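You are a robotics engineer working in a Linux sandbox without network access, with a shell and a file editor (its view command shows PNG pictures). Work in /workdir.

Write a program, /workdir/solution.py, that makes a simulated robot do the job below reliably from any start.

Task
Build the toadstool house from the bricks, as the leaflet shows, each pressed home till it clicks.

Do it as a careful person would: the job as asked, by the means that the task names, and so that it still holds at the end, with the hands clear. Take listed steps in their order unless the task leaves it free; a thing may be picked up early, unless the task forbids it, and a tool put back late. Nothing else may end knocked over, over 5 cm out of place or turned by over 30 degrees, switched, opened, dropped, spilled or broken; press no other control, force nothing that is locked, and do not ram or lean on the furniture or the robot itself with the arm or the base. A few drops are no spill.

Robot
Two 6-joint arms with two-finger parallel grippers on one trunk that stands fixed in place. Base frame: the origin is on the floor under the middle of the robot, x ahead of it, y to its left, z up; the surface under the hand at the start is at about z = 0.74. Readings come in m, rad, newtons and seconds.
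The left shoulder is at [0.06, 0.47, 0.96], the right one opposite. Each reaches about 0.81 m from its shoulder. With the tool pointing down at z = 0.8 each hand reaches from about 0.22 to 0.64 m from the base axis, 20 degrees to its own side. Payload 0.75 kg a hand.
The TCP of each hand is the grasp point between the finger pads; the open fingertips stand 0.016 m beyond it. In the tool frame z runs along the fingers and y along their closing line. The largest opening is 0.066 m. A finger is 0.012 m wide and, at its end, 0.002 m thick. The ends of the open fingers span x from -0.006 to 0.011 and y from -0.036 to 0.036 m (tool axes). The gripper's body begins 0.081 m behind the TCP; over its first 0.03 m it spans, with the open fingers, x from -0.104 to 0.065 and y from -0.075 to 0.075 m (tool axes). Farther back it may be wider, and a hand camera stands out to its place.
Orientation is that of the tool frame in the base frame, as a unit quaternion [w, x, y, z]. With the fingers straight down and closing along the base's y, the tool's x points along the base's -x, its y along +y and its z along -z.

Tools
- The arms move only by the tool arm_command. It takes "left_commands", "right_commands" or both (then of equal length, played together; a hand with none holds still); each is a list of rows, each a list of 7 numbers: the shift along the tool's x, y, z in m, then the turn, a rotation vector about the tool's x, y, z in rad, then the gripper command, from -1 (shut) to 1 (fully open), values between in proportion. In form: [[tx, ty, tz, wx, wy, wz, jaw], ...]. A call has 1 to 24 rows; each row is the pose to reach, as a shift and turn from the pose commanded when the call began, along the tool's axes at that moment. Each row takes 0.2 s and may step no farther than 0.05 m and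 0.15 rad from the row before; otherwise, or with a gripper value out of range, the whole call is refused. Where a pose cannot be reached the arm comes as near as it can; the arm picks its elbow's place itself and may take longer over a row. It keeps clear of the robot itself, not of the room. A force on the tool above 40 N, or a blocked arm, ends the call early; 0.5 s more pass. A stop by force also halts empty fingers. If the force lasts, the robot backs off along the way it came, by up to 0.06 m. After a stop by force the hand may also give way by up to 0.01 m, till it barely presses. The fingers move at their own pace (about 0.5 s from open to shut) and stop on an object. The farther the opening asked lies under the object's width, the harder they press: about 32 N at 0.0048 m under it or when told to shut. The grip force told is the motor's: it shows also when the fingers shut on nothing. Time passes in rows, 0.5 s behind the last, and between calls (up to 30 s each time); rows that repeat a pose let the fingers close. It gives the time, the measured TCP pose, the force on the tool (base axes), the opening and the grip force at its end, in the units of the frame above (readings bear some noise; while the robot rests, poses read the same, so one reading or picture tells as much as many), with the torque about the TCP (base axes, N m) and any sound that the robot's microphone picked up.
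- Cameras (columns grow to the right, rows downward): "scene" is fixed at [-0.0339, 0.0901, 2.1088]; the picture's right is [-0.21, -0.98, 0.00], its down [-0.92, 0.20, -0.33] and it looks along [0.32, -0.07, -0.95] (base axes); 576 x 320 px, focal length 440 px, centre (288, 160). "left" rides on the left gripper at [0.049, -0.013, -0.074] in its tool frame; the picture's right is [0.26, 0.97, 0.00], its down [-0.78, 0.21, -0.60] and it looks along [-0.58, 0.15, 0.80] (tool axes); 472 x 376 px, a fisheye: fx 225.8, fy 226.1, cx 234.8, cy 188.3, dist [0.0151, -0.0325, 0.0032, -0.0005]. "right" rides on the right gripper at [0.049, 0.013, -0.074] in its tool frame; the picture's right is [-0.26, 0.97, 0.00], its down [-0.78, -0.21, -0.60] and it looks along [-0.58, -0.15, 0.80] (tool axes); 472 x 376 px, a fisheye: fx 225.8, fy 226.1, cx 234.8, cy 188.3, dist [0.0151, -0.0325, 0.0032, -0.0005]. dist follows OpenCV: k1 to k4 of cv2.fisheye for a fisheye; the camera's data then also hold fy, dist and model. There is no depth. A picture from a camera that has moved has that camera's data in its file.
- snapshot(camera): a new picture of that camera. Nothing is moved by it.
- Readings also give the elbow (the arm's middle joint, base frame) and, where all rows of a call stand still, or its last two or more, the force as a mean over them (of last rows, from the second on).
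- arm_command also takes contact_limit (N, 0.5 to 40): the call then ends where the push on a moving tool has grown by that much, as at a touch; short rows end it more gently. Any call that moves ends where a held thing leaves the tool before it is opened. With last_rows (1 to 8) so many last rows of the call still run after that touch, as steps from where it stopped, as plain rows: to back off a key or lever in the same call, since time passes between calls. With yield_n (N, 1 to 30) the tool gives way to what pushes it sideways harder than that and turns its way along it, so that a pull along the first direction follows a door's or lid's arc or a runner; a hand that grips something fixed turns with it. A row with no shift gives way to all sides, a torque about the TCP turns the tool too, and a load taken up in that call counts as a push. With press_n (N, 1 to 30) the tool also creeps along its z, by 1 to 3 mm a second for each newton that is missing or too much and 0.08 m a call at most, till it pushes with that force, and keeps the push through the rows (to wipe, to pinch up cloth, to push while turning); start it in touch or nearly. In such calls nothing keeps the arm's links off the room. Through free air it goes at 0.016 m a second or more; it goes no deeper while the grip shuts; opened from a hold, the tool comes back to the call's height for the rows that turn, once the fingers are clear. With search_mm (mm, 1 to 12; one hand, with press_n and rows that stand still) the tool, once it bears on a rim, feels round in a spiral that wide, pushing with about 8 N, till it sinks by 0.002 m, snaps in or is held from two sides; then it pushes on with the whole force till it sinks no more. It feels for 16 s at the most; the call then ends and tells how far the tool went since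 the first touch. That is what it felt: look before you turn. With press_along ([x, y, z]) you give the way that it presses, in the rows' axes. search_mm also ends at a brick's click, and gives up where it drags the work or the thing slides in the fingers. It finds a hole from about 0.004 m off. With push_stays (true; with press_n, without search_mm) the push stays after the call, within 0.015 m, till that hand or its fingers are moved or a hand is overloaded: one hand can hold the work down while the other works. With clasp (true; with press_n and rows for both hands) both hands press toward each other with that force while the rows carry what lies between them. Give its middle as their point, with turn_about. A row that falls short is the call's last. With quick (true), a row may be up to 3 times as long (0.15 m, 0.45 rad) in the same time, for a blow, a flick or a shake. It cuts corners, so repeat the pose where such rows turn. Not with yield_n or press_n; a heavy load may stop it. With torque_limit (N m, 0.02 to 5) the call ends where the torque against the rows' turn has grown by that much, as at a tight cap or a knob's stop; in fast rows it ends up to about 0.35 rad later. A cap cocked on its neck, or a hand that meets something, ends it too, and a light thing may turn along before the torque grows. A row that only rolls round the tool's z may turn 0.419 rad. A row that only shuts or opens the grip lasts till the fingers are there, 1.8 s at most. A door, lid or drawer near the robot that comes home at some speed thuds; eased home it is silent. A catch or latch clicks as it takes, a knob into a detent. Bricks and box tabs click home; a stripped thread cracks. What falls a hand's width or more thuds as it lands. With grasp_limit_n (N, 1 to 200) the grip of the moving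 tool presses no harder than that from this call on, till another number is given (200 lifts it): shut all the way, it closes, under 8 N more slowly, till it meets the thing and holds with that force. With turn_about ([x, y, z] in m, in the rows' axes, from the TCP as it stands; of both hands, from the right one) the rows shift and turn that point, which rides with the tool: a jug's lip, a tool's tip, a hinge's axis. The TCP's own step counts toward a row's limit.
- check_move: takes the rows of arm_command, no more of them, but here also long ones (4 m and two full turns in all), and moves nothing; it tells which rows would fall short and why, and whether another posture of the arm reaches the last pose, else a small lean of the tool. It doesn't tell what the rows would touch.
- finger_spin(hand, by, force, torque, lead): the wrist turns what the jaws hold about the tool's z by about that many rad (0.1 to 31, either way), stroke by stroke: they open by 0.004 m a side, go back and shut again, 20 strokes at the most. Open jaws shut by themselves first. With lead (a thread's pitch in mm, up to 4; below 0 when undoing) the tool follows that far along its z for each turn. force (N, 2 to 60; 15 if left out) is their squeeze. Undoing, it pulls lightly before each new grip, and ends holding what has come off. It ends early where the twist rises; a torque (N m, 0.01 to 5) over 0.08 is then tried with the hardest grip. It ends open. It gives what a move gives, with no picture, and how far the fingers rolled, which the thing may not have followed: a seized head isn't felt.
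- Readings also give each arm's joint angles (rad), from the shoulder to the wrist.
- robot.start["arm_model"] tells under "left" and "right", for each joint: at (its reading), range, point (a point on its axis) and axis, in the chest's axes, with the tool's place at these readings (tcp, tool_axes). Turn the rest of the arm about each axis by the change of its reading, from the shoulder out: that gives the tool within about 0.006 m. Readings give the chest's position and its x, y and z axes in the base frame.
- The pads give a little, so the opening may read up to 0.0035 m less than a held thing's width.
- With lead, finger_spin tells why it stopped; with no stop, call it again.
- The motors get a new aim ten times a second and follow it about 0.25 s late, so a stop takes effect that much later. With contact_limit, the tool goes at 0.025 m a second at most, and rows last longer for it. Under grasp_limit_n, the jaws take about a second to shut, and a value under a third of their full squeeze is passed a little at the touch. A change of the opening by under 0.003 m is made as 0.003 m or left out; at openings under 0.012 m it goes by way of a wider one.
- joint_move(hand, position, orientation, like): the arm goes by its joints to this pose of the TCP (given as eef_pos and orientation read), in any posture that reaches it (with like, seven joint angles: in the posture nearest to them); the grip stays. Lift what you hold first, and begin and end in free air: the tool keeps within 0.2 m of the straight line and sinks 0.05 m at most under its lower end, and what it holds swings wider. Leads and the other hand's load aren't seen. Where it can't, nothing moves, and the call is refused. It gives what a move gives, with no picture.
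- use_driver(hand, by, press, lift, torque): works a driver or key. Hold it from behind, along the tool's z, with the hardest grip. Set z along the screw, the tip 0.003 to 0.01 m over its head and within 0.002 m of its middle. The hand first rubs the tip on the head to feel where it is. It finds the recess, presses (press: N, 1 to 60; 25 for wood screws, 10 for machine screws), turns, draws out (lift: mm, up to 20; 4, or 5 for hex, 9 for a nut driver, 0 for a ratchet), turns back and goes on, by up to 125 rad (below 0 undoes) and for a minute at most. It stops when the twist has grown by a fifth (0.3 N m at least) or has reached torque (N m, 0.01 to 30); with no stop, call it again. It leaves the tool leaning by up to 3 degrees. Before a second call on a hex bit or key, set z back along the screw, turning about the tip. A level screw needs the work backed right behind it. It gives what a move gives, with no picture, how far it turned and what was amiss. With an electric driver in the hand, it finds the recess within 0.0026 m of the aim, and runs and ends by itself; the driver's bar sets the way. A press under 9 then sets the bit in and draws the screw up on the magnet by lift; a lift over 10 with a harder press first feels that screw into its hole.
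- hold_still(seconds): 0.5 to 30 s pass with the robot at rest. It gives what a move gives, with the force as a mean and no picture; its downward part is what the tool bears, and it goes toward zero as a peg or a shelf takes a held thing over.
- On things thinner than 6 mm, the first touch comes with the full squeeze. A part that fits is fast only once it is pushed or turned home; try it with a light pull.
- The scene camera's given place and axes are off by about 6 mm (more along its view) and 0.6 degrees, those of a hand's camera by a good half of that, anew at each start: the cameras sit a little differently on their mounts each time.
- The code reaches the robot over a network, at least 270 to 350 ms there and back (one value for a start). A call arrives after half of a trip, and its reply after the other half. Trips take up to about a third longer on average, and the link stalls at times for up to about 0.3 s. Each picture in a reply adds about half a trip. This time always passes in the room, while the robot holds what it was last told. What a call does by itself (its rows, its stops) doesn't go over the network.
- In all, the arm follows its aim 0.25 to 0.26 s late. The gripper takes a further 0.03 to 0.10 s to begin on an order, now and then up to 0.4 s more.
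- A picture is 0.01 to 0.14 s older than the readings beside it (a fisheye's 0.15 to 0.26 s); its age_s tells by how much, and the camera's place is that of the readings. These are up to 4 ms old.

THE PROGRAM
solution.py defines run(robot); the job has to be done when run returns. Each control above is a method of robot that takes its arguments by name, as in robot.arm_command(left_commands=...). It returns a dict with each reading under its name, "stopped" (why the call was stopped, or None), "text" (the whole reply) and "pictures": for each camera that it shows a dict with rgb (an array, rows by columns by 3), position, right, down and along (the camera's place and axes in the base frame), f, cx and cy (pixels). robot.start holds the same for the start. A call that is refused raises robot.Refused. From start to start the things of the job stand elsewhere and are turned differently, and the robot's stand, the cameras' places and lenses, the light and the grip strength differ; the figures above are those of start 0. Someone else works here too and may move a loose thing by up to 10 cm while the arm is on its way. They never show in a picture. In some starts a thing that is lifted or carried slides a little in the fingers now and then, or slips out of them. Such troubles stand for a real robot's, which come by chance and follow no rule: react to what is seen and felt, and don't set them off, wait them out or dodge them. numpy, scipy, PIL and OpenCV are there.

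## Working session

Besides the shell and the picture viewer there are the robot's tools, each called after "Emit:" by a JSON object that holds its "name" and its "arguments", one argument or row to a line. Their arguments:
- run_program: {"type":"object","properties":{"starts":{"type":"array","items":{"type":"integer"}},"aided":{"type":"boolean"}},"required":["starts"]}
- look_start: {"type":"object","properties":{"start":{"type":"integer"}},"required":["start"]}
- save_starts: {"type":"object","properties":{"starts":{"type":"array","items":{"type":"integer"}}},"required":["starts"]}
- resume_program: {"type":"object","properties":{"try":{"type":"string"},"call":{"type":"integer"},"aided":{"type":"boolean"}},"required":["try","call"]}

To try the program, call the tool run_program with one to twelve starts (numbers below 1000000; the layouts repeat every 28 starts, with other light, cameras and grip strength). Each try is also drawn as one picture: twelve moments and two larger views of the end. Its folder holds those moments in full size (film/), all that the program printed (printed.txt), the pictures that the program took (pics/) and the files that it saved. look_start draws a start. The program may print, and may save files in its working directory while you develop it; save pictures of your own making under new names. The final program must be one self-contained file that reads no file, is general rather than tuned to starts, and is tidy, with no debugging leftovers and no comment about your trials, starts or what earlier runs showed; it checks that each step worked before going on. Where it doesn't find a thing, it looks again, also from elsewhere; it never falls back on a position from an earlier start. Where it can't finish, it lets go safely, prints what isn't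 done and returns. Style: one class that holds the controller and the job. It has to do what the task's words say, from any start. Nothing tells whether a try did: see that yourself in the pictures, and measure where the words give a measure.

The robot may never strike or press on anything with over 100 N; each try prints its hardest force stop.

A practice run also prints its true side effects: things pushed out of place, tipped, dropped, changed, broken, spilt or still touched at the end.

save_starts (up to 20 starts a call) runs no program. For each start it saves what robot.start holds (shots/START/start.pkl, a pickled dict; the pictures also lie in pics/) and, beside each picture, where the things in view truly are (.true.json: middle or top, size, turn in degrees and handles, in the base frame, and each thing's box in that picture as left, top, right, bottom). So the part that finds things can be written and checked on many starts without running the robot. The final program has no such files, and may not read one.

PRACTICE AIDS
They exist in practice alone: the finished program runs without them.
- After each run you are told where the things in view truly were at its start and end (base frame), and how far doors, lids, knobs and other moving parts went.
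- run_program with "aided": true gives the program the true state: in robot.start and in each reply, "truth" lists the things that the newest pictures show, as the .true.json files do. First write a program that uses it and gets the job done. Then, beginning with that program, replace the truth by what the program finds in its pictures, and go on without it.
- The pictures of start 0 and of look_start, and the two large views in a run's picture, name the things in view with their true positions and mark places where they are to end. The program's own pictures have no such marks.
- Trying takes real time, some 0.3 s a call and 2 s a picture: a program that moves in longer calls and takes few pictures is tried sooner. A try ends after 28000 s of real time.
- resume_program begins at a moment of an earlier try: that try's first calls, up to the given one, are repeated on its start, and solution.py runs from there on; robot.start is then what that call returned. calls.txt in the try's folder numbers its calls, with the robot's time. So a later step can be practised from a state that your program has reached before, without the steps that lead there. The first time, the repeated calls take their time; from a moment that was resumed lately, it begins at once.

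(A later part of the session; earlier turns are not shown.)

```bash
cd /workdir; f=$(ls -d runs/*_start22 | tail -1); head -32 $f/trace.txt | cut -c1-200; grep -E "TRY|pre|post|\*\*|CALL" $f/trace.txt | cut -c1-200; tail -4 $f/trace.txt | cut -c1-700
```

```text
5| fuse base [ -6.2 -10.    0.9  -3.8   1.9  -1.3] chi 5.0 match 0.51 col 1.00 n 1100
7| fuse base [-13.6 -11.3   1.1   0.5   0.1   0.9] chi 56.3 match 0.22 col 0.35 n 1028
9| fuse base [ 0.7  0.2  1.   0.1 -1.8  0.8] chi 7.3 match 0.07 col 0.17 n 751
9| hover [-1.7  0.5  7.7  0.2  0.4 -0.4] [0.3, -0.4, 2.4] 0.0292 0.0
9| settle [ 3.4 -2.2  0.  -0.7 -0.9  0.4] [1.  4.  0.4] [-1.9 -3.5 -4.4  2.5 -5.1 -9.3]
10| settle [ 0.1 -0.5  0.  -0.2  0.1  0.5] [0.3 0.4 0.3] [  0.1 -12.2  -5.6  -1.6  -7.5   3.1]
11| down [-0.8  1.3 -4.   0.5  0.1 -0.5] [-3.6, 4.3, 2.5] 0.0292 0.1
12| shut [-0.9  1.4 -4.2  0.5  0.1 -0.5] [0.1, -0.2, 2.8] 0.0 17.1
13| fuse base [-0.6  0.3  1.7 -1.5  0.3 -0.2] chi 1.7 match 0.03 col -0.01 n 285
14| slid [ 0.4  3.   0.2  0.5 -0.   0. ] [4.6, -5.1, -2.1] 0.0 17.4
17| fuse base [16.7 -9.6 -0.2 -0.   1.3  8.8] chi 14.9 match 0.04 col 0.02 n 859
17| [([0.513, -0.032, 0.745], -31.0, 0)] [399.3 -38.9 740. ] [  0.    0.  -67.4]
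19| fuse 2x2 [-1.4 -2.7  1.3 -0.6  1.2 -9. ] chi 1.4 match 0.55 col 0.94 n 173
21| fuse 2x2 [ 0.8  0.8  0.3 -1.   1.4 -0.2] chi 7.0 match 0.73 col 0.96 n 171
25| held [ 3.  -0.1 21.2] [ -0.1 179.2   2.6] match 0.71
25| fuse base [ 4.7  1.8 -1.2  0.7 -1.2 -0.1] chi 8.5 match 0.06 col 0.13 n 649
25| settle [ 6.3 -1.2  0.   0.6 -1.4 -0.2] [4.4 4.7 0. ] [  1.2 -10.1  -6.    2.3  -7.   -3.4]
26| settle [0.4 1.5 0.  1.2 0.1 0.2] [1.2 0.9 0.2] [  0.  -13.4  -2.7   5.9  -3.7  -3.8]
27| settle [0.7 0.7 0.  1.1 0.  0.2] [1.  0.1 0.2] [ -0.3 -11.9  -9.7   6.3   7.   -0.7]
28| settle [-0.8 -0.5  0.   0.8  0.4  0.3] [0.9 0.  0.2] [ -0.4 -11.7  -6.   -0.7  -1.4  -0.9]
29| settle [-0.8 -0.2  0.   0.9  0.4  0.3] [0.7 0.4 0.2] [ -0.1 -12.4  -4.2  -4.2  -0.9  -0.7]
30| settle [0.7 0.2 0.  1.1 0.2 0.3] [0.7 0.2 0.2] [  0.1 -11.7 -12.8   0.1   7.8  -2. ]
31| settle [-0.3 -0.3  0.   0.9  0.4  0.4] [0.4 0.  0.2] [ -0.1 -13.5  -1.   -0.8  -4.1  -0.8]
32| settle [-0.3 -0.1  0.   1.   0.4  0.4] [0.3 0.1 0.2] [ -0.1 -12.4  -3.6  -2.3  -2.3  -0.7]
33| TRY [0.0, 0.0] [-2.82, -0.15, -4.96, -0.11, -0.39, -0.43] [6.9, -10.0, 9.9]
36| held [ 3.2 -0.1 21.1] [ -0.1 179.4   3.1] match 0.68
36| fuse base [ 3.9 -2.3 -0.5 -1.6  1.7 -0.8] chi 12.0 match 0.07 col 0.11 n 673
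36| settle [ 4.5 -2.5  0.  -0.4 -0.5 -0.6] [2.2 4.7 0.3] [ -1.8  -5.3 -17.9   0.2   7.   -0.2]
37| settle [ 0.5  0.3  0.   0.3  0.5 -0.5] [0.5 0.  0.3] [ -0.3 -15.1  -0.2   3.6  -9.9  -0.4]
38| settle [ 0.2  0.1  0.   0.2  0.6 -0.5] [0.2 0.  0.3] [ -0.  -13.4  -2.3   1.6  -4.   -0.6]
39| TRY [0.44, -0.74] [-2.07, -1.98, -4.18, 0.29, 0.26, 0.47] [1.3, -2.7, 2.3]
42| held [ 3.1 -0.1 21.1] [  0.  179.3   3.2] match 0.71
33| TRY [0.0, 0.0] [-2.82, -0.15, -4.96, -0.11, -0.39, -0.43] [6.9, -10.0, 9.9]
39| TRY [0.44, -0.74] [-2.07, -1.98, -4.18, 0.29, 0.26, 0.47] [1.3, -2.7, 2.3]
45| TRY [-1.47, -1.55] [-4.59, -2.46, -4.79, -0.15, 1.06, 0.06] [-0.8, 0.2, 5.0]
51| TRY [1.0, 1.32] [-1.43, 0.28, -4.83, 0.03, 0.8, 0.15] [5.3, -7.9, 9.2]
56| TRY [0.34, 0.73] [-2.34, -0.23, -4.24, 1.23, 0.24, -0.09] [-9.4, 13.3, 4.2]
62| TRY [0.14, 1.39] [-3.07, 0.4, -3.92, 0.91, 1.21, -0.48] [-4.1, 5.5, 6.8]
69| TRY [1.01, -1.59] [-1.75, -2.09, -4.01, 0.71, -1.4, -0.01] [3.1, -5.0, 8.6]
76| TRY [1.14, -1.49] [-0.49, -1.79, -4.05, 0.81, -0.64, 0.29] [10.7, -13.8, 10.5]
83| TRY [0.73, -1.04] [-1.48, -1.65, -1.13, 0.42, -0.64, -0.14] [-13.8, 17.4, 4.0]
92| TRY [1.16, 0.13] [-2.4, -0.44, -2.46, 1.93, -4.89, 0.06] [-4.1, 6.6, 4.0]
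104| TRY [-0.64, -0.25] [-2.66, -1.74, -2.49, 4.96, -5.87, 0.22] [8.5, -12.3, 8.0]
116| TRY [-1.51, -1.2] [-4.27, -1.23, -2.16, 1.73, -5.35, 0.15] [7.7, -10.0, 6.1]
128| TRY [0.55, 0.47] [-2.24, 0.75, -2.16, 2.85, -7.28, 0.35] [3.0, -3.3, 6.0]
140| TRY [0.37, -0.37] [-1.52, -0.16, -0.71, 3.95, -5.1, -0.15] [4.1, -5.3, 8.4]
152| TRY [1.59, 1.54] [0.49, 2.47, 0.52, 4.68, -7.05, 0.25] [1.5, -2.5, 7.2]
164| TRY [0.59, 0.48] [-2.07, 2.84, 0.22, 1.24, -10.23, 0.94] [-0.8, 1.4, 7.0]
172| TRY [0.6, -0.36] [-0.49, -0.3, 0.27, 2.71, -6.03, 0.41] [9.5, -12.2, 9.3]
182| TRY [-1.17, 0.71] [-2.82, 0.05, -0.76, 3.87, -7.64, -0.25] [8.6, -10.9, 7.4]
194| TRY [0.08, -0.61] [-1.87, -0.23, 0.12, 2.95, -4.07, -0.48] [-0.8, 1.1, 5.5]
206| TRY [-0.05, 1.25] [-0.59, 2.22, 1.69, 3.04, -11.36, 0.27] [7.1, -10.8, 8.3]
214| TRY [1.39, -0.46] [0.45, -0.82, 1.1, 2.26, -4.84, -0.43] [3.2, -3.4, 7.7]
226| TRY [0.23, -0.57] [0.2, -1.2, 3.16, 6.01, -12.63, 0.62] [9.6, -12.3, 10.1]
237| pre [  1.    1.8   3.2   5.8 -15.9  -0.1]
237| CALL [237]
238| post [  8.3   4.4   0.5   5.7 -16.5  -0.6]
237| CALL [237]
238| ['time_s: 309.1', "left joints allow a turn about the tool's z of: [2.967, -3.142]", 'the left tool went since the first touch: [0.0056, -0.0057, -0.0028]']
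238| post [  8.3   4.4   0.5   5.7 -16.5  -0.6]
239| [([0.531, -0.047, 0.745], -29.0, 0)] [([0.455, -0.009, 0.755], -56.0, 9), ([0.611, -0.081, 0.752], 112.0, 0), ([0.305, -0.113, 0.752], -85.0, 0)]
```

```bash
cd /workdir && ls && wc -l src/* dev/* && cat src/a_geometry.py src/b_shapes.py
```

```text
dev
pics
runs
shots
solution.py
src
start0
   79 src/a_geometry.py
   81 src/b_shapes.py
  204 src/c_vision.py
   95 src/d_arm.py
  211 src/k_control.py
   34 dev/base.py
   30 dev/cal14.pkl
   13 dev/cam.py
  143 dev/cls1.py
   24 dev/col.py
   16 dev/dbg.py
   30 dev/e1.py
   19 dev/e2.py
   50 dev/e3.py
   23 dev/exp_common.py
   34 dev/kin.py
   29 dev/kp.py
   22 dev/lib.py
   10 dev/mont.py
   59 dev/proto.py
   13 dev/t1.py
   16 dev/t2.py
   12 dev/t3.py
   14 dev/t4.py
    9 dev/t5.py
   11 dev/t6.py
   19 dev/t7.py
   24 dev/t8.py
  169 dev/vis.py
 1493 total
"""Builds the toadstool house of the leaflet from toy bricks with two arms and their cameras."""
from types import SimpleNamespace as Record

import cv2
import numpy as np
from scipy.spatial.transform import Rotation

TABLE = 0.74
PITCH, BRICK_H, PLATE_H = 0.016, 0.0192, 0.0064
STUD_H, STUD_R, HOLE_R = 0.0042, 0.0047, 0.0030
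WIDE = 0.066
UP = np.array([0.0, 0.0, 1.0])
DOWN = np.diag([-1.0, 1.0, -1.0])


# ---------------------------------------------------------------- rigid motions

def turn(vector):
    return Rotation.from_rotvec(vector).as_matrix()


def turn_of(matrix):
    return Rotation.from_matrix(matrix[:3, :3]).as_rotvec()


def rot_y(angle):
    c, s = np.cos(angle), np.sin(angle)
    return np.array([[c, 0, s], [0, 1, 0], [-s, 0, c]])


def rot_z(angle):
    c, s = np.cos(angle), np.sin(angle)
    return np.array([[c, -s, 0], [s, c, 0], [0, 0, 1]])


def pose(rotation=np.eye(3), place=(0, 0, 0)):
    result = np.eye(4)
    result[:3, :3], result[:3, 3] = rotation, place
    return result


def shift(x=0.0, y=0.0, z=0.0):
    return pose(place=(x, y, z))


def on_table(xy, yaw):
    return pose(rot_z(yaw), (xy[0], xy[1], TABLE))


def inverse(frame):
    return pose(frame[:3, :3].T, -frame[:3, :3].T @ frame[:3, 3])


def apply(frame, points):
    return np.asarray(points) @ frame[:3, :3].T + frame[:3, 3]


def yaw_of(frame):
    return np.arctan2(frame[1, 0], frame[0, 0])


def gap(a, b):
    """The shift and turn that take frame b to frame a, in the axes that both are given in."""
    return np.r_[a[:3, 3] - b[:3, 3], turn_of(a[:3, :3] @ b[:3, :3].T)]


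def nudged(frame, step):
    return pose(turn(step[3:]) @ frame[:3, :3], frame[:3, 3] + step[:3])


def grid(*axes):
    return np.stack(np.meshgrid(*axes, indexing="ij"), -1).reshape(-1, len(axes))


def span(half, step):
    return np.arange(-np.floor(half / step + 1e-6), np.floor(half / step + 1e-6) + 1) * step


norm = np.linalg.norm


# ---------------------------------------------------------------- the bricks' shapes

EDGE, STUD, HOLE = 0, 1, 2


def make_shape(columns, rows, height, form="box"):
    """A brick about the middle of its foot: convex solids, edge samples and skin samples."""
    a, b, h = columns * PITCH / 2 - 1e-4, rows * PITCH / 2 - 1e-4, height
    studs = grid(np.arange(columns) - (columns - 1) / 2, np.arange(rows) - (rows - 1) / 2, [0]) * PITCH + h * UP
    edges, solids = [], []

    def line(p, q):
        p, q = np.array(p), np.array(q)
        count = max(1, int(norm(q - p) / 0.0025))
        edges.extend(np.r_[p + (q - p) * (i + 0.5) / count, (q - p) / norm(q - p), EDGE] for i in range(count))

    def circle(centre, radius, count, role):
        for t in (np.arange(count) + 0.5) * 2 * np.pi / count:
            edges.append(np.r_[centre + radius * np.array([np.cos(t), np.sin(t), 0]), -np.sin(t), np.cos(t), 0, role])

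    profile = [(-a, 0), (a, 0), (a, h), (-a, h)]
    if form == "slope":
        profile, studs = [(-a, 0), (a, 0), (a, 0.0034), (0, h), (-a, h)], studs[studs[:, 0] < 0]
    prisms, sides = [profile], list(zip(profile, profile[1:] + profile[:1]))
    if form == "arch":
        c = a - PITCH
        prisms = [[(x0, z), (x1, z), (x1, h), (x0, h)] for x0, x1, z in ((-a, -c, 0), (c, a, 0), (-c, c, 0.0128))]
        sides = sides[1:] + [((-a, 0), (-c, 0)), ((c, 0), (a, 0))]
    if form == "round":
        t = np.arange(16) * np.pi / 8
        solids.append(np.r_[np.c_[np.cos(t), np.sin(t), 0 * t, 0 * t - 0.985 * a], [[0, 0, -1, 0], [0, 0, 1, -h]]])
        for z in (0, h):
            circle(z * UP, a, 40, EDGE)
    else:
        for (x0, z0), (x1, z1) in sides:
            for y in (-b, b):
                line((x0, y, z0), (x1, y, z1))
        for x, z in profile:
            line((x, -b, z), (x, b, z))
        for prism in prisms:
            planes = [[0, 1, 0, -b], [0, -1, 0, -b]]
            for (x0, z0), (x1, z1) in zip(prism, prism[1:] + prism[:1]):
                n = np.array([z1 - z0, x0 - x1]) / np.hypot(z1 - z0, x0 - x1)
                planes.append([n[0], 0, n[1], -n @ (x0, z0)])
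            solids.append(np.array(planes))
    for stud in studs:
        circle(stud + STUD_H * UP, STUD_R, 10, STUD)
        circle(stud + STUD_H * UP, HOLE_R, 10, HOLE)
    inner = grid(span(a - 0.002, 0.0045), span(b - 0.002, 0.0045), np.arange(0.002, h, 0.005))
    inner = inner[np.any([(inner @ s[:, :3].T + s[:, 3]).max(1) < -0.001 for s in solids], 0)]
    ring = grid(span(a + 0.006, 0.003), span(b + 0.006, 0.003), [0.002, h])
    beyond = norm(ring[:, :2], axis=1) - a if form == "round" else (np.abs(ring[:, :2]) - (a, b)).max(1)
    return Record(half=np.array([a, b]), height=h, studs=studs, solids=solids, edges=np.array(edges), inner=inner,
                  ring=ring[(beyond > 0.0015) & (beyond < 0.0055)],
                  period={"slope": 2 * np.pi}.get(form, np.pi / 2 if columns == rows else np.pi))


SHAPES = {"base": make_shape(8, 6, PLATE_H), "2x2": make_shape(2, 2, BRICK_H), "2x4": make_shape(4, 2, BRICK_H),
          "flat": make_shape(4, 2, PLATE_H), "slope": make_shape(2, 2, BRICK_H, "slope"),
          "arch": make_shape(6, 2, BRICK_H, "arch"), "round": make_shape(2, 2, BRICK_H, "round")}


def hides(shape, frame, points, eye, through=False):
    """Which points the shape hides from the eye; with through, which sight lines meet it at all."""
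    points, eye = apply(inverse(frame), points), apply(inverse(frame), eye)
    way = eye - points
    first = -9.0 if through else 0.0
    hidden = np.zeros(len(points), bool)
    for planes in shape.solids:
        rate = way @ planes[:, :3].T
        rate[np.abs(rate) < 1e-12] = 1e-12
        t = -(points @ planes[:, :3].T + planes[:, 3] + (-0.001 if through else 0.0002)) / rate
        hidden |= np.where(rate < 0, t, first).max(1).clip(first) < np.where(rate > 0, t, 1).min(1)
    for part in (0.15, 0.55, 0.95):
        t = (shape.height + STUD_H * part - points[:, 2]) / np.where(np.abs(way[:, 2]) < 1e-9, 1e-9, way[:, 2])
        at = points[:, :2] + t[:, None] * way[:, :2]
        near = (t > first) & (t < 1) & (np.abs(at) < shape.half + 0.001).all(1)
        hidden[near] |= (norm(at[near, None] - shape.studs[:, :2], axis=2) < STUD_R + 0.0004).any(1)
    return hidden
```

```bash
cd /workdir && cat src/c_vision.py src/d_arm.py
```

```text
# ---------------------------------------------------------------- pictures

HUES = {"red": (0, 26), "orange": (-49, 20), "yellow": (-86, 17), "green": (-153, 35), "blue": (122, 35)}
COLOURS = list(HUES) + ["white"]


def given_pose(picture):
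    u, _, v = np.linalg.svd(np.stack([picture["right"], picture["down"], picture["along"]], 1))
    return pose(u @ v, picture["position"])


def project(view, points):
    lens, local = view.lens, apply(inverse(view.pose), points)
    if "dist" not in lens:
        return local[..., :2] / local[..., 2:] * lens["f"] + (lens["cx"], lens["cy"])
    radius = np.hypot(local[..., 0], local[..., 1]) + 1e-12
    angle = np.arctan2(radius, local[..., 2])
    scale = angle * np.polyval(np.r_[lens["dist"][::-1], 1], np.minimum(angle, 1.5) ** 2) / radius
    return local[..., :2] * scale[..., None] * (lens["f"], lens["fy"]) + (lens["cx"], lens["cy"])


def unproject(view, pixels, height):
    """Where the sight lines of the pixels meet the level plane at this height."""
    lens = view.lens
    flat = (np.asarray(pixels, float) - (lens["cx"], lens["cy"])) / (lens["f"], lens.get("fy", lens["f"]))
    way = np.concatenate([flat, np.ones_like(flat[..., :1])], -1)
    if "dist" in lens:
        angle = radius = norm(flat, axis=-1, keepdims=True) + 1e-12
        for _ in range(5):
            angle = np.minimum(radius / np.polyval(np.r_[lens["dist"][::-1], 1], angle ** 2), 1.5)
        way = np.concatenate([flat / radius * np.sin(angle), np.cos(angle)], -1)
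    way = way @ view.pose[:3, :3].T
    return view.pose[:3, 3] + way * (height - view.pose[2, 3]) / np.minimum(way[..., 2:], -1e-3)


def lookup(layer, pixels):
    rows = np.clip(pixels[..., 1] + 0.5, 0, layer.shape[0] - 1).astype(int)
    return layer[rows, np.clip(pixels[..., 0] + 0.5, 0, layer.shape[1] - 1).astype(int)]


def make_view(picture, camera=None):
    """A picture with its camera's pose, the parts of it that the robot covers, and its colour and edge layers."""
    view = Record(lens=picture, pose=given_pose(picture) if camera is None else camera)
    image = view.image = cv2.GaussianBlur(picture["rgb"].astype(np.float32), (0, 0), 0.7)
    top, low = image.max(2), image.min(2)
    pixels = grid(np.arange(image.shape[1], step=4), np.arange(image.shape[0], step=4))
    floor = unproject(view, pixels, TABLE)
    plain = lookup((low > 70) & (low > 0.5 * top), pixels)
    work = plain & (np.abs(floor[:, :2] - (0.43, 0.03)) < (0.17, 0.5)).all(1)
    table = view.table = np.median(lookup(image, pixels[work if work.sum() > 200 else plain | ~plain.any()]), 0) + 1
    dark = (top < min(105, 0.52 * table.max())) & (top - low < 14 + 0.15 * top)
    dark = cv2.morphologyEx(dark.astype(np.uint8), cv2.MORPH_OPEN, np.ones((3, 3), np.uint8))
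    _, labels, stats, _ = cv2.connectedComponentsWithStats(dark)
    robot = (stats[:, 4] > 600)[labels] & (labels > 0)
    view.clear = cv2.dilate(robot.astype(np.uint8), np.ones((7, 7), np.uint8)) == 0
    view.clear[:3] = view.clear[-3:] = view.clear[:, :3] = view.clear[:, -3:] = False
    logs = np.log(image / table + 0.06)
    redness, blueness = logs[..., 0] - logs[..., 1], logs[..., 2] - logs[..., 1]
    chroma, hue = np.hypot(redness, blueness), np.degrees(np.arctan2(blueness, redness))
    strong = np.clip((chroma - 0.3) / 0.25, 0, 1)
    layers = [strong * (np.abs((hue - middle + 180) % 360 - 180) < half) for middle, half in HUES.values()]
    view.pale = (0.9 * blueness - 0.4 * redness) * (1 - strong)
    layers.append(np.clip(view.pale / 0.11, 0, 1))
    view.colours = np.stack(layers, 2).astype(np.float32)
    gx, gy = (cv2.Sobel(image, cv2.CV_32F, *order) / 8 for order in ((1, 0), (0, 1)))
    power = (gx * gx + gy * gy).sum(2, keepdims=True)
    view.grain = np.stack([(gx * gx - gy * gy).sum(2), 2 * (gx * gy).sum(2)], 2) / (power + 5.0 ** 2)
    return view


def unhidden(view, points, solids, through=False):
    keep = np.ones(len(points), bool)
    for kind, frame in solids:
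        keep[keep] = ~hides(SHAPES[kind], frame, points[keep], view.pose[:3, 3], through)
    return keep


def visible_edges(view, parts, frame, others, masked=True):
    """Rows of point, direction and role, in the frame's axes, of the parts' edges that the camera can see."""
    edges = np.vstack([np.c_[apply(p.pose, e[:, :3]), e[:, 3:6] @ p.pose[:3, :3].T, e[:, 6]]
                       for p in parts for e in [SHAPES[p.kind].edges]])
    if masked:
        edges = edges[lookup(view.clear, project(view, apply(frame, edges[:, :3])))]
    return edges[unhidden(view, apply(frame, edges[:, :3]), [(p.kind, frame @ p.pose) for p in parts] + list(others))]


def across(view, frame, edges):
    """The edge samples in the room and in the picture, and their normals there (inward on a circle)."""
    points = apply(frame, edges[:, :3])
    pixels = project(view, points)
    along = project(view, points + 1e-4 * edges[:, 3:6] @ frame[:3, :3].T) - pixels
    return points, pixels, along[:, ::-1] * (1, -1) / (norm(along, axis=1, keepdims=True) + 1e-12)


def edge_offsets(view, pixels, normals, roles, reach):
    """How far along its normal each sample's edge lies in the picture, and how much to trust that."""
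    steps = span(reach + 0.5, 0.5)
    at = (pixels[:, None] + steps[:, None] * normals[:, None]).astype(np.float32)
    profile = cv2.remap(view.image, at[..., 0], at[..., 1], cv2.INTER_LINEAR, borderMode=cv2.BORDER_REPLICATE)
    slope, steps = profile[:, 2:] - profile[:, :-2], steps[1:-1]
    signed = slope.sum(2) / np.sqrt(3) * np.where(roles == HOLE, -1, 1)[:, None]
    power = np.where(roles[:, None] == EDGE, norm(slope, axis=2), signed.clip(0))
    left, middle, right = power[:, :-2], power[:, 1:-1], power[:, 2:]
    merit = ((middle >= left) & (middle > right)) * np.sqrt(middle) * np.exp(-0.72 * (steps[1:-1] / reach) ** 2)
    best = (np.arange(len(pixels)), merit.argmax(1))
    left, middle, right = left[best], middle[best], right[best]
    offsets = steps[1:-1][best[1]] + 0.25 * (left - right) / np.minimum(left - 2 * middle + right, -1e-6)
    return offsets.clip(-reach, reach), (merit[best] > 0) * middle ** 2 / (middle ** 2 + 8.0 ** 2)


def fit_edges(view, edges_at, frame, spread, reaches=(4, 3, 2, 2, 1.5)):
    """Moves the frame till its edges lie on those of the picture; spread is its doubt along and about its axes."""
    start, edges = frame, None
    axes = np.kron(np.eye(2), start[:3, :3])
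    prior = axes @ np.diag(np.asarray(spread, float) ** -2) @ axes.T
    for index, reach in enumerate(reaches):
        edges = edges_at(frame) if index % 2 == 0 else edges
        if len(edges) < 12:
            return Record(pose=start, match=0.0, count=0, information=np.zeros((6, 6)))
        points, pixels, normals = across(view, frame, edges)
        offsets, trust = edge_offsets(view, pixels, normals, edges[:, 6], reach)
        rates = np.stack([((project(view, points + 1e-5 * d) - pixels) * normals).sum(1) * 1e5 for d in np.eye(3)], 1)
        rates = np.c_[rates, np.cross(points - frame[:3, 3], rates)]
        step = np.zeros(6)
        for power in (1, 1, 2, 2):
            weights = trust / (1 + ((offsets - rates @ step) / (0.25 * reach)) ** 2) ** power
            information = rates.T @ (rates * weights[:, None])
            step = np.linalg.solve(information + prior, rates.T @ (weights * offsets) - prior @ gap(frame, start))
        frame = nudged(frame, step)
    match = float(np.mean(trust * (np.abs(offsets - rates @ step) < 0.8)))
    return Record(pose=frame, match=match, count=len(edges), information=information)


def colour_samples(view, parts, frame, others):
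    """Points, in the frame's axes, that should show a part's colour (weight above 0) or should not (below 0)."""
    points, colours, weights = [], [], []
    solids = [(p.kind, frame @ p.pose) for p in parts]
    for index, part in enumerate(parts):
        shape = SHAPES[part.kind]
        rest = solids[:index] + solids[index + 1:] + list(others)
        inner, ring = apply(part.pose, shape.inner), apply(part.pose, shape.ring)
        inner = inner[unhidden(view, apply(frame, inner), rest)]
        ring = ring[unhidden(view, apply(frame, ring), solids + list(others), through=True)]
        for chosen, sign in ((inner, 1.0), (ring, -1.0)):
            points.append(chosen)
            colours += [COLOURS.index(part.colour)] * len(chosen)
            weights += [sign] * len(chosen)
    return np.vstack(points), np.array(colours, int), np.array(weights)


def colour_score(view, samples, frame, moves):
    """For each shift of the frame: the share of right colour within the outline, less that just outside it."""
    points, colours, signs = samples
    pixels = project(view, apply(frame, points) + moves[:, None])
    shown = np.take_along_axis(lookup(view.colours, pixels), colours[None, :, None], 2)[..., 0]
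    clear = lookup(view.clear, pixels)
    inside, outside = (((shown * clear) @ side) / np.maximum(clear @ side, 0.35 * side.sum() + 1)
                       for side in (1.0 * (signs > 0), 1.0 * (signs < 0)))
    return inside - outside


def thinned(count, most):
    return np.random.default_rng(0).permutation(count)[:most]


def search(view, parts, guess, reach, yaws, others=(), keep=2):
    """The likeliest frames within reach of the guess, turned by any of the yaws, by colour and run of the edges."""
    step = max(0.002, reach / 12)
    moves = grid(span(reach, step), span(reach, step), [0])
    blur = 0.5 * step * view.lens["f"] / norm(guess[:3, 3] - view.pose[:3, 3])
    grain = cv2.GaussianBlur(view.grain * view.clear[..., None], (0, 0), max(blur, 0.5))
    found = []
    for yaw in yaws:
        frame = pose(rot_z(yaw) @ guess[:3, :3], guess[:3, 3])
        edges = visible_edges(view, parts, frame, others, masked=False)
        points, _, normals = across(view, frame, edges[thinned(len(edges), 260)])
        doubled = np.c_[normals[:, 0] ** 2 - normals[:, 1] ** 2, 2 * normals.prod(1)]
        score = (lookup(grain, project(view, points + moves[:, None])) * doubled).sum(2).mean(1)
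        samples = colour_samples(view, parts, frame, others)
        score += 0.6 * colour_score(view, [s[thinned(len(s), 260)] for s in samples], frame, moves)
        found += [(score[i], moves[i], yaw) for i in np.argsort(-score)[:12]]
    best = []
    for _, move, yaw in sorted(found, key=lambda entry: -entry[0]):
        if len(best) < keep and all(norm(move - m) > 3 * step or abs(yaw - y) > 0.4 for m, y in best):
            best.append((move, yaw))
    return [pose(rot_z(yaw) @ guess[:3, :3], guess[:3, 3] + move) for move, yaw in best]


def locate(view, parts, guesses, spread, others=(), masked=True):
    """The best fit of the parts from any of the guesses; its merit joins the edges' and the colours' match."""
    def edges_at(frame):
        return visible_edges(view, parts, frame, others, masked)

    fits = [fit_edges(view, edges_at, guess, spread, (5, 4, 3, 3, 2, 2, 1.5)) for guess in guesses]
    for fit in fits:
        fit.colour = colour_score(view, colour_samples(view, parts, fit.pose, others), fit.pose, np.zeros((1, 3)))[0]
        fit.merit = fit.match + 0.5 * fit.colour
    return max(fits, key=lambda fit: fit.merit)


def part(kind, colour, frame=np.eye(4)):
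    return Record(kind=kind, colour=colour, pose=frame)


# ---------------------------------------------------------------- the arms

SIDE = {"left": 1, "right": -1}
SHOULDER = {hand: np.array([0.06, 0.47 * side, 0.96]) for hand, side in SIDE.items()}
UPPER_ARM, FOREARM, HAND = np.array([0.0595, 0, 0.3]), 0.3, 0.1997
JOINT_LOW = np.array([-3.05, -1.815, 0.035, -3.05, -1.83, -3.05])
JOINT_HIGH = np.array([3.05, 1.2217, 3.1, 3.05, 2.199, 3.05])


def chain(hand, q):
    """The tool's frame at the joint angles (waist, shoulder, elbow, roll, wrist, spin), and its Jacobian."""
    waist = rot_z(q[0])
    elbow = SHOULDER[hand] + waist @ rot_y(q[1]) @ UPPER_ARM
    forearm = waist @ rot_y(q[1] + q[2])
    wrist = elbow + FOREARM * forearm[:, 2]
    rolled = forearm @ rot_z(q[3])
    tool = rolled @ rot_y(q[4]) @ rot_z(q[5])
    tip = wrist + HAND * tool[:, 2]
    axes = np.array([UP, waist[:, 1], waist[:, 1], forearm[:, 2], rolled[:, 1], tool[:, 2]])
    levers = tip - np.array([SHOULDER[hand], SHOULDER[hand], elbow, wrist, wrist, wrist])
    return pose(tool, tip), np.c_[np.cross(axes, levers), axes].T


def joints_for(hand, tool):
    """The joint angles, elbow up, for this frame of the tool; out of reach, the arm is stretched toward it."""
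    wrist = tool[:3, 3] - HAND * tool[:3, 2] - SHOULDER[hand]
    upper, crank = norm(UPPER_ARM), np.arctan2(UPPER_ARM[0], UPPER_ARM[2])
    cosine = (wrist @ wrist - upper ** 2 - FOREARM ** 2) / (2 * upper * FOREARM)
    bend, waist = np.arccos(np.clip(cosine, -1, 1)), np.arctan2(wrist[1], wrist[0])
    rise = np.arctan2(norm(wrist[:2]), wrist[2]) - np.arctan2(FOREARM * np.sin(bend), upper + FOREARM * np.cos(bend))
    rest = (rot_z(waist) @ rot_y(rise + bend)).T @ tool[:3, :3]
    return np.array([waist, rise - crank, bend + crank, np.arctan2(rest[1, 2], rest[0, 2]),
                     np.arccos(np.clip(rest[2, 2], -1, 1)), np.arctan2(rest[2, 1], -rest[2, 0])])


def joint_margin(hand, tool):
    """How far, in rad, the joints stay from their ends, from a stretched elbow and from a straight wrist."""
    q = joints_for(hand, tool)
    return min((q - JOINT_LOW).min(), (JOINT_HIGH - q).min(), q[2] - 0.4, q[4] - 0.15, 1.3 - abs(q[3]))


def reading_pose(reading, hand):
    rotation = Rotation.from_quat(np.roll(reading[hand + "_orientation"], -1)).as_matrix()
    return pose(rotation, reading[hand + "_eef_pos"])


# The open fingers' tips in the tool's frame: the outline that the hand's camera sees of each.
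FINGERTIP = np.array([[10.9, 43.6, 1], [9.05, 33, 16], [-1.25, 33, 16], [-6.6, 34.4, 1]]) / 1000


def camera_mount(picture, tool):
    """The camera's frame in the tool's, corrected by where the open fingertips show in its picture."""
    view, edges = make_view(picture), []
    for side in (-1, 1):
        corners = (FINGERTIP * (1, side, 1))[::-side]
        edges += [np.r_[a + (b - a) * t, (b - a) / norm(b - a), STUD]
                  for a, b in zip(corners, corners[1:]) for t in np.linspace(0.15, 0.85, 8)]
    edges = np.array(edges)
    moves = grid(span(0.009, 0.001), span(0.009, 0.001), span(0.008, 0.002))
    normals = across(view, tool, edges)[2]
    pixels = project(view, apply(tool, edges[:, :3] + moves[:, None]))
    brightness = view.image.max(2)
    contrast = (lookup(brightness, pixels + 2 * normals) - lookup(brightness, pixels - 2 * normals)).clip(-30, 50)
    start = tool @ shift(*moves[contrast.mean(1).argmax()])
    seen = fit_edges(view, lambda _: edges, start, [0.006] * 3 + [1e-5] * 3, (3, 2.5, 2, 2)).pose
    return inverse(seen) @ view.pose


# The joints' stiffness in N m/rad, and how far a joint's aim leads it when it moves back or forth, in rad.
STIFFNESS = np.array([43, 265, 227, 10, 37, 10])


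def leads(hand, q):
    reach = norm(chain(hand, q)[0][:2, 3] - SHOULDER[hand][:2])
    return np.array([[-2.6, -8 - 66 * reach, -12, -0.5, -6.5, -3.6], [2.3, 5 - 20 * reach, 3.5, 1.0, 1.8, 2.2]]) / 1000


# How far an arm may truly be from its readings: joint offsets, sag with reach, the tool's seat, and a local rest.
ARM_DOUBT = np.array([0.02] + [0.03] * 7 + [0.002] * 3 + [0.007] * 3 + [0.0007] * 3 + [0.003] * 3)
LOCAL = slice(14, 20)


def true_tool(hand, q, errors):
    reach = norm(chain(hand, q)[0][:2, 3] - SHOULDER[hand][:2]) - 0.5
    tool = chain(hand, q + errors[:6] + reach * np.r_[0, errors[6:8], 0, 0, 0])[0]
    return nudged(tool @ nudged(np.eye(4), errors[8:14]), errors[LOCAL])


def grasp_frame(x, y, tips, heading, lean):
    """The tool over a point, fingers leaning toward the heading, with their lowest corner at the height tips."""
    tool = pose(rot_z(heading) @ rot_y(-lean) @ DOWN)
    pad, corner = apply(tool, [(0.002, 0, 0.011), (0.009, 0, 0.016)])
    return shift(x - pad[0], y - pad[1], tips - corner[2]) @ tool
```

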